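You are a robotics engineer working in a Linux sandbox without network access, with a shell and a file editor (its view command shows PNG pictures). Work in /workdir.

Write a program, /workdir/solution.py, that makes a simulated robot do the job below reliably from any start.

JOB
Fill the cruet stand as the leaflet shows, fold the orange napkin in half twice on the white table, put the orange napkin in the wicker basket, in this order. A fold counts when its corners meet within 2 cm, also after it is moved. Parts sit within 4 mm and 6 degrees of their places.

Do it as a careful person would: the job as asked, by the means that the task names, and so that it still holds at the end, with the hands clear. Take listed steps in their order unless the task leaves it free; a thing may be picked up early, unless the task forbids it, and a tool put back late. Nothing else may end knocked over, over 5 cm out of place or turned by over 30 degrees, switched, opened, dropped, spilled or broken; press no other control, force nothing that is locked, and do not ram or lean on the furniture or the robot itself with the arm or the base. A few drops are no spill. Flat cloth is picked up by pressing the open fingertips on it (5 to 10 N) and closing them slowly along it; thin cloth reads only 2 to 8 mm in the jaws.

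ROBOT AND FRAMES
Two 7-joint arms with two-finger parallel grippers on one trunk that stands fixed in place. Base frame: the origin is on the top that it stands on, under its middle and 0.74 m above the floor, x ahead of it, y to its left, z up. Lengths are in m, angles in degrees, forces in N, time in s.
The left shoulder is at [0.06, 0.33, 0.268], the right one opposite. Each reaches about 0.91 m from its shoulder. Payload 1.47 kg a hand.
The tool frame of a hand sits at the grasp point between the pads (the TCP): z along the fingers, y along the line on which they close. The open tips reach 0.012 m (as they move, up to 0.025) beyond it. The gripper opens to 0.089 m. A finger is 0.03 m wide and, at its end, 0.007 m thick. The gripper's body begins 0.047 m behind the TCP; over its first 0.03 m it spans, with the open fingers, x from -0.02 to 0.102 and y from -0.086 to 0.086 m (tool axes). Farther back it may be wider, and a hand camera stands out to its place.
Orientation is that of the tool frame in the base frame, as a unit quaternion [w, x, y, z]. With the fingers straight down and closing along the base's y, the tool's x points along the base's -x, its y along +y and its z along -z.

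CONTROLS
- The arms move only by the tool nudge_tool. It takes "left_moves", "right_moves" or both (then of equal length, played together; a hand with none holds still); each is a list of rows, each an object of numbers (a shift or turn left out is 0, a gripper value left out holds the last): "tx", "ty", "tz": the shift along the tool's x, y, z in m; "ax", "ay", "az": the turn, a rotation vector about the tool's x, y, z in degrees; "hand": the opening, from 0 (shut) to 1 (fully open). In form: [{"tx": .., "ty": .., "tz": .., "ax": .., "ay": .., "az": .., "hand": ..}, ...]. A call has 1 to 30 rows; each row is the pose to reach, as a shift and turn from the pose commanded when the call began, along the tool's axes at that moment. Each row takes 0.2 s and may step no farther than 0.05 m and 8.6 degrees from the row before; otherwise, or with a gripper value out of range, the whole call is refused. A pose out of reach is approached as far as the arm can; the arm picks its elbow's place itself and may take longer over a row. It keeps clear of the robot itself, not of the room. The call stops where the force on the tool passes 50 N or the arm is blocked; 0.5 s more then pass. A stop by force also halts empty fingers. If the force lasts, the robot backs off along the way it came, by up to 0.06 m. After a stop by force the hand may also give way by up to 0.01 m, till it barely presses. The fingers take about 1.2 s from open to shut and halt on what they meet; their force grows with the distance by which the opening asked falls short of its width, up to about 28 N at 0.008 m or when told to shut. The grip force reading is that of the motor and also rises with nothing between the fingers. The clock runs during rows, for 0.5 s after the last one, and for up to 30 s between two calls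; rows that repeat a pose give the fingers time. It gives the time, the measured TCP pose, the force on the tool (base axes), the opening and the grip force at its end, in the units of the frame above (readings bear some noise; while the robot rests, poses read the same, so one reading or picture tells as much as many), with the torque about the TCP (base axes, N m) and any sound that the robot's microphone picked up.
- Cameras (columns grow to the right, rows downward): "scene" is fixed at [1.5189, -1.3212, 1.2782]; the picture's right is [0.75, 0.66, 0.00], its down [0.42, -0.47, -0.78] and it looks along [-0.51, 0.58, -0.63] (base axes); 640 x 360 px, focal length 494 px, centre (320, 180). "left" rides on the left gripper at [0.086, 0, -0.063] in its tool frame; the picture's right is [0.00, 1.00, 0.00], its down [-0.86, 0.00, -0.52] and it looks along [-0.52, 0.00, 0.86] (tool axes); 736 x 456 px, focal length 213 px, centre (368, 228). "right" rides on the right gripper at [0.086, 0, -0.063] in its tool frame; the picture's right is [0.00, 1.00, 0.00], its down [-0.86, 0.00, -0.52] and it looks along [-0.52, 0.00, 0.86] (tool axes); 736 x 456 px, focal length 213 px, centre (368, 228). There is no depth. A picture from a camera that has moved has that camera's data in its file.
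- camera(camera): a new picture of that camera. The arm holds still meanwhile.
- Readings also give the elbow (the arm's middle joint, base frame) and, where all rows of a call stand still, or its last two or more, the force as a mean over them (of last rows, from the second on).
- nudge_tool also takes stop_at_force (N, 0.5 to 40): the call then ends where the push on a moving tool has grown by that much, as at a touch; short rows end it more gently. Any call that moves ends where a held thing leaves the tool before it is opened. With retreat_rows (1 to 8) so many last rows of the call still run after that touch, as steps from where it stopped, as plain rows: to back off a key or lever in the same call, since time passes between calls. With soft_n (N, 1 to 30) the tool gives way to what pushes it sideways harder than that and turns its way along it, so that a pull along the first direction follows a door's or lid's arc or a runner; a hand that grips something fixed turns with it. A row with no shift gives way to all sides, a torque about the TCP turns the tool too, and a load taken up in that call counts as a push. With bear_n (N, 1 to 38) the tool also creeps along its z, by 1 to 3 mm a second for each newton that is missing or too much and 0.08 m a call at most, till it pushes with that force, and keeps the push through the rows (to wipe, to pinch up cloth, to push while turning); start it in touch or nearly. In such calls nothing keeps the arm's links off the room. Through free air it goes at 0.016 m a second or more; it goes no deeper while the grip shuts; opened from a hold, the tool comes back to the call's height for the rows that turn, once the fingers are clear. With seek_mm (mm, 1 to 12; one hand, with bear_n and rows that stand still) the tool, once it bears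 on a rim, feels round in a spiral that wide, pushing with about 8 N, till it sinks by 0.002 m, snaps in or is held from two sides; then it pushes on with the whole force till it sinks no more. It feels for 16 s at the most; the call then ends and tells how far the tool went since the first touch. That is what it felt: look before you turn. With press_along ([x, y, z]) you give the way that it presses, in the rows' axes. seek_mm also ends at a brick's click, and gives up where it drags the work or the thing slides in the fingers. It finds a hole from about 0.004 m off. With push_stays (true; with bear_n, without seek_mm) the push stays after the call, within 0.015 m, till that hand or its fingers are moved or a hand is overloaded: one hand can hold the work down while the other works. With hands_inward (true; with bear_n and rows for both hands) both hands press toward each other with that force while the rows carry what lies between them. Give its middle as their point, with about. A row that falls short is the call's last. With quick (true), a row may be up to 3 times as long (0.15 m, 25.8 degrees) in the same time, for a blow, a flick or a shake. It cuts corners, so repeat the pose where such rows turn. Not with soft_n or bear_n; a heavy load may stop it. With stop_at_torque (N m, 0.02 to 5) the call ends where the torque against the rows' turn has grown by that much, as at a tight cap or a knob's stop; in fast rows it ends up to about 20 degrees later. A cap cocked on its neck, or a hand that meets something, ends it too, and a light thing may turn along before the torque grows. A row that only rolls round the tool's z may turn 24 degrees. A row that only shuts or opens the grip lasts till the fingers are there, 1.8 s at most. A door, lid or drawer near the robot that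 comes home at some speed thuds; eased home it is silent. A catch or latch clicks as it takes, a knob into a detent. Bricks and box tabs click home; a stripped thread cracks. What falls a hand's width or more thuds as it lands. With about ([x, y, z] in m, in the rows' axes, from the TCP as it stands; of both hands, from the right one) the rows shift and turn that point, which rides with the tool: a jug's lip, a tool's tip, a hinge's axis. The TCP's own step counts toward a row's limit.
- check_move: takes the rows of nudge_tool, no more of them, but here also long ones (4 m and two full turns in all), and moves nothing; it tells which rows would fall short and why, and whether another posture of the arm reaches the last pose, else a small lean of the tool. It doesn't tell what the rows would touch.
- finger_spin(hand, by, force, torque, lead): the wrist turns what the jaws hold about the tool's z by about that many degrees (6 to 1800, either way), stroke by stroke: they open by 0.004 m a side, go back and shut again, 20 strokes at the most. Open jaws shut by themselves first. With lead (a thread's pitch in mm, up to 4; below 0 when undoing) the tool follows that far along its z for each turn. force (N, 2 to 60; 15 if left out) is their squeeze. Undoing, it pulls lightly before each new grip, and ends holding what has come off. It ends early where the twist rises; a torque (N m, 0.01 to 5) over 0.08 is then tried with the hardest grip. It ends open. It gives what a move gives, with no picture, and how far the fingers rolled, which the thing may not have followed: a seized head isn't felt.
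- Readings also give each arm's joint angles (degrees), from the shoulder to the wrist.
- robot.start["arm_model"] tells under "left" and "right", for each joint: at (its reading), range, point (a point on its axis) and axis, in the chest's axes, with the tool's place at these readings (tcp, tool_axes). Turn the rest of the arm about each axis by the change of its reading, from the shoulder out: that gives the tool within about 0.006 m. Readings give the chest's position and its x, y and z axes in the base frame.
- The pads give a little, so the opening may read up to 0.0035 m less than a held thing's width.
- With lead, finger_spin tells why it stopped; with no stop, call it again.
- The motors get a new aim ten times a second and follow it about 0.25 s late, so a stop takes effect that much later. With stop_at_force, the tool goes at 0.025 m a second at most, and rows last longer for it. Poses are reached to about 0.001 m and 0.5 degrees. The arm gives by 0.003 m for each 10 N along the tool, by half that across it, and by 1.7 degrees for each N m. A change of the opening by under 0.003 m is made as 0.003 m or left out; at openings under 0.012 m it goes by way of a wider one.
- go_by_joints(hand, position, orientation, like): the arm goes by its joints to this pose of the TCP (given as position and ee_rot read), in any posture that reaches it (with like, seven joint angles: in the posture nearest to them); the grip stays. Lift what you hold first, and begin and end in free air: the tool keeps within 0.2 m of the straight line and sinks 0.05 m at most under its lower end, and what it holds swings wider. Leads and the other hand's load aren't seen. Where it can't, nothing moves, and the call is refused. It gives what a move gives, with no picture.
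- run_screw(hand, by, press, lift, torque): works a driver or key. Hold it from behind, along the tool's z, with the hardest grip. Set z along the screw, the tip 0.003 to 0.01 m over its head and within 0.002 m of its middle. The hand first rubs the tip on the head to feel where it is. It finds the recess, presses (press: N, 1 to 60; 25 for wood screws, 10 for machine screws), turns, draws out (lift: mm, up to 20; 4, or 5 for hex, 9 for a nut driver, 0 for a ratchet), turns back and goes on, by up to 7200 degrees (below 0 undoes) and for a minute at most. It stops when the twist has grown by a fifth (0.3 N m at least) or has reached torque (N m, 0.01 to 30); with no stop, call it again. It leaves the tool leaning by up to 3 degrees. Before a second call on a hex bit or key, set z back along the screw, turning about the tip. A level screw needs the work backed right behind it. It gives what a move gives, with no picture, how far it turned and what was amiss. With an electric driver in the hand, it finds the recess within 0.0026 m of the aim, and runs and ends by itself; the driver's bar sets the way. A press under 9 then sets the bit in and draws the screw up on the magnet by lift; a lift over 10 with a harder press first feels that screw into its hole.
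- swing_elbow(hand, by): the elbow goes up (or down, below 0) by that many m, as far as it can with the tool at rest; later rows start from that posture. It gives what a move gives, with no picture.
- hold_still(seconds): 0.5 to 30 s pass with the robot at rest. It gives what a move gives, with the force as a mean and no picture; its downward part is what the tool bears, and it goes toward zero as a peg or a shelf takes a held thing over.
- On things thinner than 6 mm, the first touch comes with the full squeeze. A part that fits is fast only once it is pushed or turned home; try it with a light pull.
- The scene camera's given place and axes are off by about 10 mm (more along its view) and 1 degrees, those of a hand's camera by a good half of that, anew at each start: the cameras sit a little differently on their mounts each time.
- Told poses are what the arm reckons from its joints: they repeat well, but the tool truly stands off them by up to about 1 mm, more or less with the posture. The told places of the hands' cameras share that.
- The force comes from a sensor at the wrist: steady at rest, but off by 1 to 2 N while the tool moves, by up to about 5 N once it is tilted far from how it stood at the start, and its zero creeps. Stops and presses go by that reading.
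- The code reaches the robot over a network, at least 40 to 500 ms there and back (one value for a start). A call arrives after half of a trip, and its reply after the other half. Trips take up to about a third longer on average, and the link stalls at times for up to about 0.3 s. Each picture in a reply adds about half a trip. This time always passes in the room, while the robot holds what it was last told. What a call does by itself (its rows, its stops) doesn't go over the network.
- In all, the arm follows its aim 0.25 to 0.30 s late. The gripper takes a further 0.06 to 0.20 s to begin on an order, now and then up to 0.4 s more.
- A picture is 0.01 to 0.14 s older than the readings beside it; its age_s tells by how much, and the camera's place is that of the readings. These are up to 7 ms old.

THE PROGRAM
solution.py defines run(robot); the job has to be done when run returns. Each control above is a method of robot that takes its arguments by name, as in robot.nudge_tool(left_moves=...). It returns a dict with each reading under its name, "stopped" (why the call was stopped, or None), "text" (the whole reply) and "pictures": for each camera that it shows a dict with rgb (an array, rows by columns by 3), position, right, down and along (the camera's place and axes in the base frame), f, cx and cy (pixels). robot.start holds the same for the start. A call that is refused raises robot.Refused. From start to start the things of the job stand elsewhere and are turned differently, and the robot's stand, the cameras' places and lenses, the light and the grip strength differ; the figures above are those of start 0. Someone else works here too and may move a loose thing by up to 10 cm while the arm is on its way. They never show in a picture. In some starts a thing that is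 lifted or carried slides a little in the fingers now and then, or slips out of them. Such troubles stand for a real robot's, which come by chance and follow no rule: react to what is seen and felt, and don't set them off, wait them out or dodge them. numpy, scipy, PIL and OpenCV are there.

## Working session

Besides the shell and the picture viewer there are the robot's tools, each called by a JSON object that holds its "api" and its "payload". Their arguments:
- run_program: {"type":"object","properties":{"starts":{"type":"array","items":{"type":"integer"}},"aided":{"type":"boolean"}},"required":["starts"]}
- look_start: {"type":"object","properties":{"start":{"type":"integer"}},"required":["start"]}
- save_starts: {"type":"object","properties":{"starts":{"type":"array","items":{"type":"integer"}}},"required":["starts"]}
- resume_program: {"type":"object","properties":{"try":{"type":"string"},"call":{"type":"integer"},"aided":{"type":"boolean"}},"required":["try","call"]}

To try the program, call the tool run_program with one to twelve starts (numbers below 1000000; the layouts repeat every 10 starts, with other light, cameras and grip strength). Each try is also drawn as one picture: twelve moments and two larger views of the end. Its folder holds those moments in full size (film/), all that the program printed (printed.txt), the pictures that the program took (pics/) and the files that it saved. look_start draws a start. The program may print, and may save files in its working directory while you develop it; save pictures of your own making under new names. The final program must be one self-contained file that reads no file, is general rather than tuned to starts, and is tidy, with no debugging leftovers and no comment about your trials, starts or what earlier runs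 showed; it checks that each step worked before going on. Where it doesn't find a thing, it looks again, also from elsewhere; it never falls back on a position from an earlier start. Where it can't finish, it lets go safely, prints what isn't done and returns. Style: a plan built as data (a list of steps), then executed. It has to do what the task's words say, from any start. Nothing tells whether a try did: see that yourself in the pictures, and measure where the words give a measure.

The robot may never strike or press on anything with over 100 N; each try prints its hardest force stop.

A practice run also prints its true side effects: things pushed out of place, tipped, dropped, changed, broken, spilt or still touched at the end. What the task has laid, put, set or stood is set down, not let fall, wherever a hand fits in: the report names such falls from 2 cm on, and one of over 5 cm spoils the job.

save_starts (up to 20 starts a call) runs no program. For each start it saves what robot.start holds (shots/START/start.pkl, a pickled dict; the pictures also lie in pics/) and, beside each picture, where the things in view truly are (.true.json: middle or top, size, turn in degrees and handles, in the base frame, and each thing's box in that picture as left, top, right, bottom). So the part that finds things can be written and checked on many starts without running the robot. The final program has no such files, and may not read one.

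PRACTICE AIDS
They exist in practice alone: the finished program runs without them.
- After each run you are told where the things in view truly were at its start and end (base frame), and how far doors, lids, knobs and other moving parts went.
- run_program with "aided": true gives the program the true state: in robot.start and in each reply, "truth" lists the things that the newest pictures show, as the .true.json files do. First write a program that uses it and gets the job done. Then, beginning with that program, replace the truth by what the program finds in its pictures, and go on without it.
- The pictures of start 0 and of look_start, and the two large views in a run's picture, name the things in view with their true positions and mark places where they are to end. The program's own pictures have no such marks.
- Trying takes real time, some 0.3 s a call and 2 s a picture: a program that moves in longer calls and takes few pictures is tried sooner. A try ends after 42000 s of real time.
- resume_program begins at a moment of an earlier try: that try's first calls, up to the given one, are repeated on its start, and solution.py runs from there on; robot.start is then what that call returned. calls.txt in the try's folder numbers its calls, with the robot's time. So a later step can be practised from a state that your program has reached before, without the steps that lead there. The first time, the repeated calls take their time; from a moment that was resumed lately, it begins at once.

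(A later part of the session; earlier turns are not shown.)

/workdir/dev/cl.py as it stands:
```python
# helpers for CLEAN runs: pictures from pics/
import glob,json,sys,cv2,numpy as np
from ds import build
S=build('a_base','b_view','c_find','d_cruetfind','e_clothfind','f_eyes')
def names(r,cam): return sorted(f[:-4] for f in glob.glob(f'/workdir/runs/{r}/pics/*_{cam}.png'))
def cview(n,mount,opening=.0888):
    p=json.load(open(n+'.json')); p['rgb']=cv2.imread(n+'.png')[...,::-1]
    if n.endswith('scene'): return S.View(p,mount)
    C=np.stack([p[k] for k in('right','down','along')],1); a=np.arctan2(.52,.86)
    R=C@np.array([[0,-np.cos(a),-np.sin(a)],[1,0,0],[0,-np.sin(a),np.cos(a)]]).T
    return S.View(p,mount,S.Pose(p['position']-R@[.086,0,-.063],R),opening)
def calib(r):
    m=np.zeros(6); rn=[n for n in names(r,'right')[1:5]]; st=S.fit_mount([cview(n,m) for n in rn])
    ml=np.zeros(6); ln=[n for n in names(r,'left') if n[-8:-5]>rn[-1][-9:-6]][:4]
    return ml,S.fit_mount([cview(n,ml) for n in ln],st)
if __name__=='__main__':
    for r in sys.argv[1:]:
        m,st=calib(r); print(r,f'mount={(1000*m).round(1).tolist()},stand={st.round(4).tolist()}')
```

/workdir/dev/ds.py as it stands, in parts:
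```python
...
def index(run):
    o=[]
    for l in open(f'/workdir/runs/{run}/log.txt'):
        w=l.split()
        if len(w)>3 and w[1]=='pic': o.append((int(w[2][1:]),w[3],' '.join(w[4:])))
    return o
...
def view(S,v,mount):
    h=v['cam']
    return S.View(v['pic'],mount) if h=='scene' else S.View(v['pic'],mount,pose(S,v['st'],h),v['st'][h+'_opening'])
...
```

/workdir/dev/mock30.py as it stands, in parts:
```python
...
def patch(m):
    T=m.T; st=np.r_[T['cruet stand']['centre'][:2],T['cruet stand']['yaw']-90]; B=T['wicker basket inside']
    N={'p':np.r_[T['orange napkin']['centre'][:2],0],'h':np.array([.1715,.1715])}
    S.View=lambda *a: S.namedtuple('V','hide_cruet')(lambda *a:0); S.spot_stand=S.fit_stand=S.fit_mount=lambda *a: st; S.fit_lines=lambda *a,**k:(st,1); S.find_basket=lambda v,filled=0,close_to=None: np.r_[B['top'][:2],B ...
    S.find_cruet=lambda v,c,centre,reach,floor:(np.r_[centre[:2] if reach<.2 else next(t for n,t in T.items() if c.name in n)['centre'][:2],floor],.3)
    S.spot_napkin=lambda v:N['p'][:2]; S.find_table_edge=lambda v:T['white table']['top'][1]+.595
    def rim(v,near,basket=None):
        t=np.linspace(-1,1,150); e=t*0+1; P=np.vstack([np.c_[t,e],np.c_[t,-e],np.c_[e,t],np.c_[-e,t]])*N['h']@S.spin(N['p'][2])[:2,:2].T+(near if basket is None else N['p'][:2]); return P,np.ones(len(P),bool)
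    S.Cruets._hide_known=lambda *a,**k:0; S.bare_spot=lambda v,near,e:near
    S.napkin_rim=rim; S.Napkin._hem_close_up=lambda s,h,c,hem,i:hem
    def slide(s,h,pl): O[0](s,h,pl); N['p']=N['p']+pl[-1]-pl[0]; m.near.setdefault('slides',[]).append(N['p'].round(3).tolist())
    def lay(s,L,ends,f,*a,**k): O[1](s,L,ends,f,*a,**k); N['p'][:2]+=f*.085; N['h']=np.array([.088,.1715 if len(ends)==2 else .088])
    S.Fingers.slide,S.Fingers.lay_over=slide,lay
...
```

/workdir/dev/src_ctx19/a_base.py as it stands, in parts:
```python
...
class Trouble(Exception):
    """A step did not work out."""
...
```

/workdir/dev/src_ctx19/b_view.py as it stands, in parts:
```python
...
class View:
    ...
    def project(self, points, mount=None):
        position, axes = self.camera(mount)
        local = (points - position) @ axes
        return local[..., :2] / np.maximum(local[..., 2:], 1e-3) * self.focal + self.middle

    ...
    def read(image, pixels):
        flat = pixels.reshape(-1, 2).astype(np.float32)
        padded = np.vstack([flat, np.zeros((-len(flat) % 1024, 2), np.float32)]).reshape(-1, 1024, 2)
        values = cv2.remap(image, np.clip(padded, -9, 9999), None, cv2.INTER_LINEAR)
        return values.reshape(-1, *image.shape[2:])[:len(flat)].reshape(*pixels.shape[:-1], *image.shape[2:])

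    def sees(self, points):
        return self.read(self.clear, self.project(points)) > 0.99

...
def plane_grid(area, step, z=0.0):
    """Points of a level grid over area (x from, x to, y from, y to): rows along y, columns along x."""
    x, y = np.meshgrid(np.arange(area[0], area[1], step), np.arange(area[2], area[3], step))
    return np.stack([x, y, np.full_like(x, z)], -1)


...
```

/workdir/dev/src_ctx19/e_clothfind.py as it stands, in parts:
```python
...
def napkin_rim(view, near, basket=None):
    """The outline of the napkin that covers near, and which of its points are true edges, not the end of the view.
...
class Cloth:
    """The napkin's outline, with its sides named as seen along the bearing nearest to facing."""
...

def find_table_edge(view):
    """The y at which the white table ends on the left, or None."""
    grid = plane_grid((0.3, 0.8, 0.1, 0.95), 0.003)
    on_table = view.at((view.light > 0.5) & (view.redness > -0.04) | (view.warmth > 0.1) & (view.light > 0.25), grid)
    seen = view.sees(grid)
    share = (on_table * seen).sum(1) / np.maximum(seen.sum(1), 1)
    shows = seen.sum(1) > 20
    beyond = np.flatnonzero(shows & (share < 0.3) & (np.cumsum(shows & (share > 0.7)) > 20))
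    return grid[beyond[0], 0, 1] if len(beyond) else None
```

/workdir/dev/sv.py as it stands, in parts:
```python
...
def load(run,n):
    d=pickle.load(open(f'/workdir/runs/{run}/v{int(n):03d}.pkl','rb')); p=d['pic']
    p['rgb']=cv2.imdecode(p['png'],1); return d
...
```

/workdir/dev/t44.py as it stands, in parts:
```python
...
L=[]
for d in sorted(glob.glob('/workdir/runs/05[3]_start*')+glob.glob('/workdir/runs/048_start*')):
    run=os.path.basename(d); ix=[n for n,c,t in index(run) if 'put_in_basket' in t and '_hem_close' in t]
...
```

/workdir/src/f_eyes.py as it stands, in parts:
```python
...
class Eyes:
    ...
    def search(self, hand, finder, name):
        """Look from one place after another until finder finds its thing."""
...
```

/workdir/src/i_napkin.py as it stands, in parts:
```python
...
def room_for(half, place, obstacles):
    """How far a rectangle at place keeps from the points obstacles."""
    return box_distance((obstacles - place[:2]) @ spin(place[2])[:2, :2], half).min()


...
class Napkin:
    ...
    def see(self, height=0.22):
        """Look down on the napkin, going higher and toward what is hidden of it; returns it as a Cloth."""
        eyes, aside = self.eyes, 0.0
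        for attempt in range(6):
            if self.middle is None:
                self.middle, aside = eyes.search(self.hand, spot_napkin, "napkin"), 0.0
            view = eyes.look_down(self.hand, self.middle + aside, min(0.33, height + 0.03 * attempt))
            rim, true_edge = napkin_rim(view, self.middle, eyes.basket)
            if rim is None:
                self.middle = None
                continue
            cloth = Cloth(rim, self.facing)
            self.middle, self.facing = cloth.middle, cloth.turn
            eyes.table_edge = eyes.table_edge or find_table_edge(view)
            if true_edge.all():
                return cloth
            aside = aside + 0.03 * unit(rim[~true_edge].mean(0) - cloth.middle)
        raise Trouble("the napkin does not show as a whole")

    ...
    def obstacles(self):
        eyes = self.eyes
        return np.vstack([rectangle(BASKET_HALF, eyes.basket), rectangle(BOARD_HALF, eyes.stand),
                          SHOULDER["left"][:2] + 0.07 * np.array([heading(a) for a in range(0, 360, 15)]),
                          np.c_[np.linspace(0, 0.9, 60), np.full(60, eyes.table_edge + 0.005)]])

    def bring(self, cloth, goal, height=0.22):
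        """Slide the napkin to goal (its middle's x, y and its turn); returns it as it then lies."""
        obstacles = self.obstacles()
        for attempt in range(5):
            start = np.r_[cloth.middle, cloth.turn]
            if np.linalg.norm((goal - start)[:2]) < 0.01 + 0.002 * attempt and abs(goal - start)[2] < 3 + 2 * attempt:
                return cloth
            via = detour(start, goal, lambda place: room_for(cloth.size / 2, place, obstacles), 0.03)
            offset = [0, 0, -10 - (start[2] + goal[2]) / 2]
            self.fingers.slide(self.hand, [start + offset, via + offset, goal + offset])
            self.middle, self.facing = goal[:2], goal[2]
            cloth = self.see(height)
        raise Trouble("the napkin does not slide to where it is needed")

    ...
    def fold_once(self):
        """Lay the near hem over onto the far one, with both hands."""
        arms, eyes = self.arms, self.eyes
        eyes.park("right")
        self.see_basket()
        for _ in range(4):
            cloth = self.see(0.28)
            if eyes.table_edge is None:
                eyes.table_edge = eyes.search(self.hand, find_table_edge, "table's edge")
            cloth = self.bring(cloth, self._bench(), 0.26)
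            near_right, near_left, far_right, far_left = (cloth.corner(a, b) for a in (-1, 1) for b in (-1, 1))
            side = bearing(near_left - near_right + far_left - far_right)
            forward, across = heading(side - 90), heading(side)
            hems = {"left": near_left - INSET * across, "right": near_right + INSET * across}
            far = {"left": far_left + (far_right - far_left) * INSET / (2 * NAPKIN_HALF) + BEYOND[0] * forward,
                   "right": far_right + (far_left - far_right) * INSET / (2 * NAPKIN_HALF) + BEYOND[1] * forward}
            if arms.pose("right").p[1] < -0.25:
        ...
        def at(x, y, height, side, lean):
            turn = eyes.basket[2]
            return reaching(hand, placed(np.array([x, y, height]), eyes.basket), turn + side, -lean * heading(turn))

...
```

View /tmp/a.png

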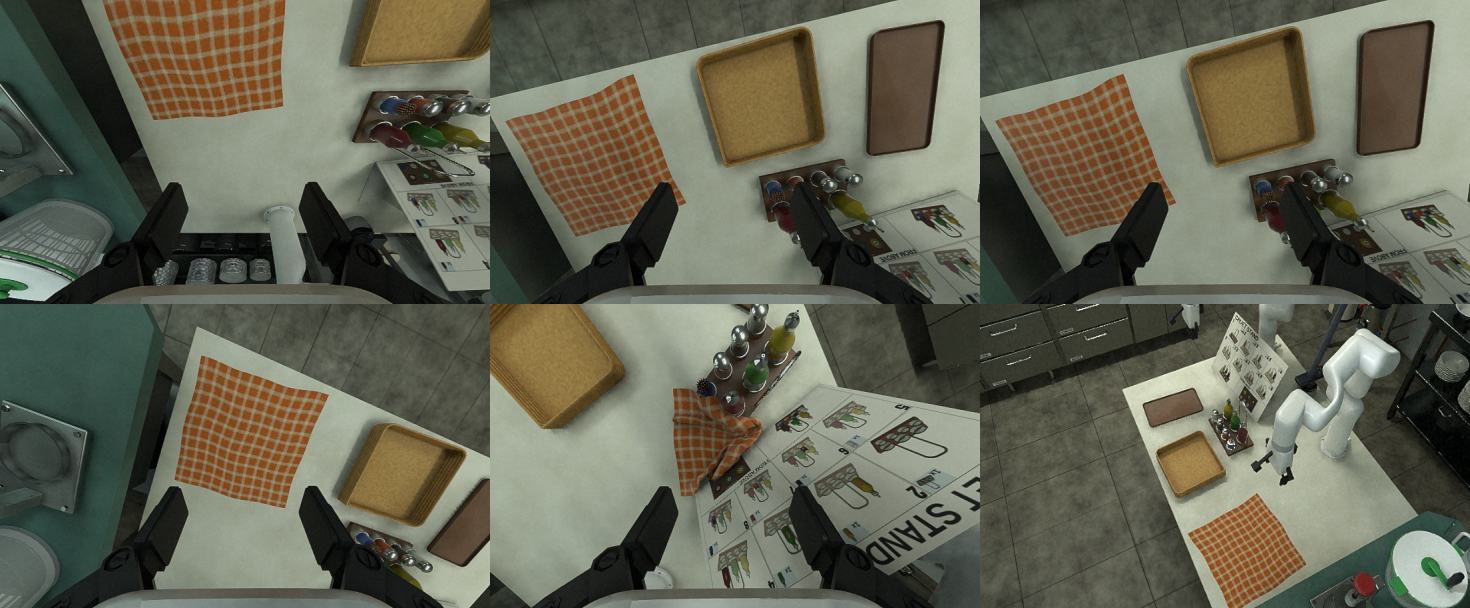

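```bash
cd /workdir/dev; cat > t69.py <<'E'
from cl import *
r='093_start113'; m,st=calib(r)
n=names(r,'left')[-2]; rng=np.random.default_rng(0); o=[]
for k in range(12):
    V=cview(n,m+rng.normal(0,.0007,6)*(k>0),rng.choice([.0888,.088,.087])); o.append(S.find_table_edge(V))
print(np.round(o,3))
V=cview(n,m); grid=S.plane_grid((0.3,0.8,0.1,0.95),0.003)
on=V.at((V.light>0.5)&(V.redness>-0.04)|(V.warmth>0.1)&(V.light>0.25),grid); seen=V.sees(grid)
share=(on*seen).sum(1)/np.maximum(seen.sum(1),1)
print([(round(grid[i,0,1],2),int(seen[i].sum()),round(float(share[i]),2)) for i in range(0,70,4)])
rim,te=S.napkin_rim(V,np.array([.6628,.5748]),np.array([.7095,.1289,3.0])); C=S.Cloth(rim,0); print(C.middle,C.turn,C.size,te.all())
im=V.read(cv2.imread(n+'.png').astype(np.float32),V.project(grid)).astype(np.uint8)
cv2.imwrite('/tmp/a.png',cv2.resize(np.hstack([im,np.dstack([seen*128,on*seen*255,on*seen*255]).astype(np.uint8)])[::-1],None,fx=2,fy=2))
E
python t69.py | sed 's/np.float64//g'; python - <<'E'
import json
print(json.load(open('/workdir/runs/093_start113/pics/190_left.json')))
E
ls /workdir/runs/093_start113
```

```text
[0.775 0.25  0.775 0.25  0.253 0.775 0.775 0.25  0.25  0.778 0.253 0.775]
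[((0.1), 88, 1.0), ((0.11), 87, 1.0), ((0.12), 86, 1.0), ((0.14), 85, 1.0), ((0.15), 84, 1.0), ((0.16), 83, 1.0), ((0.17), 81, 1.0), ((0.18), 80, 1.0), ((0.2), 78, 1.0), ((0.21), 78, 1.0), ((0.22), 77, 1.0), ((0.23), 75, 1.0), ((0.24), 74, 0.75), ((0.26), 73, 0.78), ((0.27), 76, 1.0), ((0.28), 83, 1.0), ((0.29), 87, 1.0), ((0.3), 92, 1.0)]
[0.64474862 0.56238353] 5.031933784484863 [0.35157061 0.3471788 ] True
{'position': [0.6755, 0.5791, 0.3986], 'right': [0.3711, -0.9286, 0.002], 'down': [-0.912, -0.3641, 0.1893], 'along': [-0.1749, -0.072, -0.9819], 'f': 212.8, 'cx': 368.0, 'cy': 228.0, 'age_s': 0.024}
calls.txt
film
film.png
pics
printed.txt
solution.py
```

View /tmp/a.png

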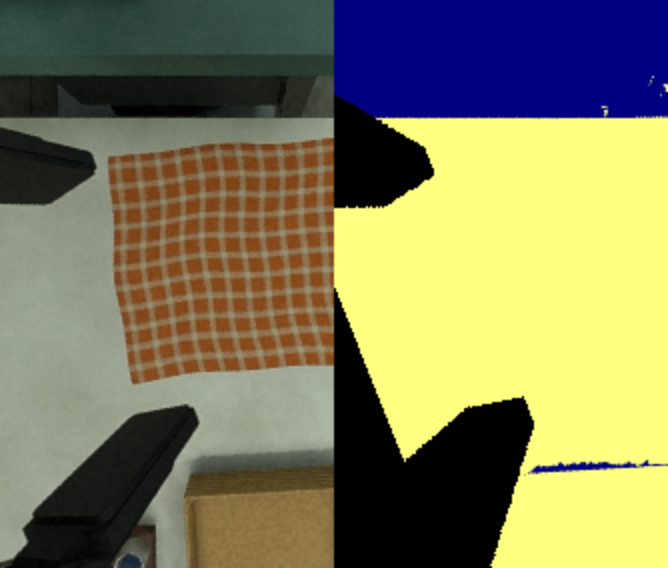

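```bash
cd /workdir; python - <<'E'
def sub(f,a,b):
    s=open(f).read(); assert s.count(a)==1,(f,a,s.count(a)); open(f,'w').write(s.replace(a,b))
f='src/e_clothfind.py'
sub(f,'''def find_table_edge(view):
    """The y at which the white table ends on the left, or None."""
    grid = plane_grid((0.3, 0.8, 0.1, 0.95), 0.003)
''','''def find_table_edge(view, cloth):
    """The y at which the white table ends to the left of the cloth, or None; a narrow shadow is no end."""
    leftmost = cloth.rim[:, 1].max()
    grid = plane_grid((0.3, 0.8, leftmost - 0.12, leftmost + 0.5), 0.003)
''')
sub(f,'''    beyond = np.flatnonzero(shows & (share < 0.3) & (np.cumsum(shows & (share > 0.7)) > 20))
''','''    dark = ndimage.binary_opening(shows & (share < 0.3), np.ones(8))
    beyond = np.flatnonzero(dark & (np.cumsum(shows & (share > 0.7)) > 15))
''')
f='src/i_napkin.py'
sub(f,'''            eyes.table_edge = eyes.table_edge or find_table_edge(view)
            if true_edge.all():
''','''            if true_edge.all():
                eyes.table_edge = eyes.table_edge or find_table_edge(view, cloth)
''')
sub(f,'''eyes.search(self.hand, find_table_edge, "table's edge")''','''eyes.search(self.hand, lambda view: find_table_edge(view, cloth), "table's edge")''')
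sub(f,'''        obstacles = self.obstacles()
        for attempt in range(5):
''','''        obstacles = self.obstacles()
        if room_for(cloth.size / 2, goal, obstacles) < -0.02:
            raise Trouble("there is no room for the napkin")
        for attempt in range(5):
''')
E
sed -i 's/S.find_table_edge=lambda v:/S.find_table_edge=lambda v,c:/' dev/mock30.py
cd dev; cat > t70.py <<'E'
from cl import *
import ds,os
rng=np.random.default_rng(0); E=[]
def test(tag,mk,near,basket,true):
    o=[]
    for k in range(3):
        V=mk(rng.normal(0,.0008,6)*(k>0)); rim,te=S.napkin_rim(V,near,basket)
        if rim is None or not te.all(): o.append('part'); continue
        e=S.find_table_edge(V,S.Cloth(rim,0)); o.append(None if e is None else int(1000*(e-true)))
    E.extend(x for x in o if isinstance(x,int))
    if any(not isinstance(x,int) or abs(x-5)>7 for x in o): print(tag,o,flush=True)
for d in sorted(glob.glob('/workdir/runs/0[89]*_start*')+glob.glob('/workdir/runs/05[3]_start*')+glob.glob('/workdir/runs/048_start*')):
    run=os.path.basename(d)
    if not os.path.exists(d+'/log.txt'): continue
    ns=[n for n,c,t in ds.index(run) if t=='fold_once/see/look_down']
    if not ns: continue
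    try: v=ds.load(run,ns[0]); T=v['T']; v['mount'].shape
    except Exception as e: continue
    ty={0:-.025,1:.075,2:-.125,3:.175,4:.125,5:.025,6:-.025,7:-.025,8:-.125,9:-.125}[int(run[-1])]
    b=T.get('wicker basket inside') ; b=np.r_[b['top'][:2],b['yaw']-90] if b else np.array([.7,ty,0])
    test(run,lambda dm: ds.view(S,v,v['mount']+dm),np.array(T['orange napkin']['centre'][:2]),b,ty+.595)
r='093_start113'; m,st=calib(r)
for k in range(4): test(r,lambda dm: cview(names(r,'left')[-2],m+dm),np.array([.66,.57]),np.array([.71,.128,3]),.77)
print(len(E),min(E),max(E))
E
python t70.py
```

```text
048_start2 ['part', 'part', 'part']
048_start21 ['part', 'part', 'part']
048_start27 ['part', 'part', 'part']
048_start29 ['part', 'part', 'part']
048_start30 ['part', 'part', 'part']
048_start38 ['part', 'part', 'part']
048_start5 ['part', 'part', 'part']
048_start6 ['part', 'part', 'part']
053_start29 ['part', 'part', 'part']
053_start30 ['part', 'part', 'part']
053_start38 ['part', 'part', 'part']
053_start42 ['part', 6, 7]
053_start43 ['part', 'part', 'part']
053_start45 ['part', 'part', 'part']
087_start50 ['part', 'part', 'part']
087_start51 ['part', 'part', 'part']
087_start52 ['part', 'part', 'part']
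087_start56 ['part', 'part', 'part']
087_start57 ['part', 'part', 'part']
087_start58 ['part', 'part', 'part']
087_start59 ['part', 'part', 'part']
089_start60 ['part', 'part', 'part']
089_start61 ['part', 'part', 'part']
089_start62 [5, 6, 'part']
089_start71 ['part', 'part', 'part']
089_start72 ['part', 'part', 7]
089_start73 ['part', 'part', 'part']
089_start78 ['part', 'part', 'part']
090_start80 ['part', 'part', 'part']
090_start81 ['part', 'part', 'part']
090_start86 ['part', 'part', 'part']
090_start87 ['part', 'part', 'part']
090_start89 ['part', 'part', 'part']
091_start90 ['part', 'part', 'part']
091_start91 ['part', 'part', 'part']
091_start95 ['part', 'part', 'part']
091_start96 ['part', 'part', 'part']
091_start97 ['part', 'part', 'part']
091_start98 ['part', 'part', 'part']
091_start99 ['part', 'part', 'part']
86 3 8
```

```bash
cd /workdir/dev; python - <<'E'
s=open('t70.py').read()
s=s.replace("""    ns=[n for n,c,t in ds.index(run) if t=='fold_once/see/look_down']
""","""    ns=[]
    for n,c,t in ds.index(run):
        if t=='fold_once/see/look_down': ns.insert(0,n)
        elif ns and not t.startswith('fold_once/see'): break
""").replace("if any(not isinstance(x,int) or abs(x-5)>7 for x in o)","if o[0]=='part' or any(x is None or x!='part' and abs(x-5)>7 for x in o)")
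open('t70.py','w').write(s)
E
python t70.py
```

```text
087_start58 ['part', 'part', 'part']
194 2 10
```

```bash
cd /workdir && cat dev/build.sh && dev/build.sh dev/hooks2.py && cd dev && timeout 500 python mock30.py 3 2>&1 | tail -30
```

```text
#!/bin/sh
# build.sh [extra dev files] ; with no argument the clean program
cd /workdir; cat src/[a-j]_*.py "$@" > solution.py; python -m py_compile solution.py
3 206 59 388 6s OK o 4.0 4.0  o 4.0  o 4.0 {'calibrate/nudge_tool J7left': -172, 'calibrate/park/glide/nudge_tool J7left': -166, 'slides': [[0.395, 0.403, -15.376], [0.44, 0.445, -0.0], [0.695, 0.418, 43.0]], 'fold_once/lay/lay_over/stroke/nudge_tool r-basket': 9}
```

```bash
cd /workdir && dev/build.sh && awk 'length>120' solution.py | wc -l && cp solution.py dev/sol_094.py && wc -l solution.py && grep -n "open(\|pickle\|imwrite\|truth\|DEBUG" solution.py | head; python -m pyflakes solution.py 2>/dev/null | head
```

```text
0
1811 solution.py
```

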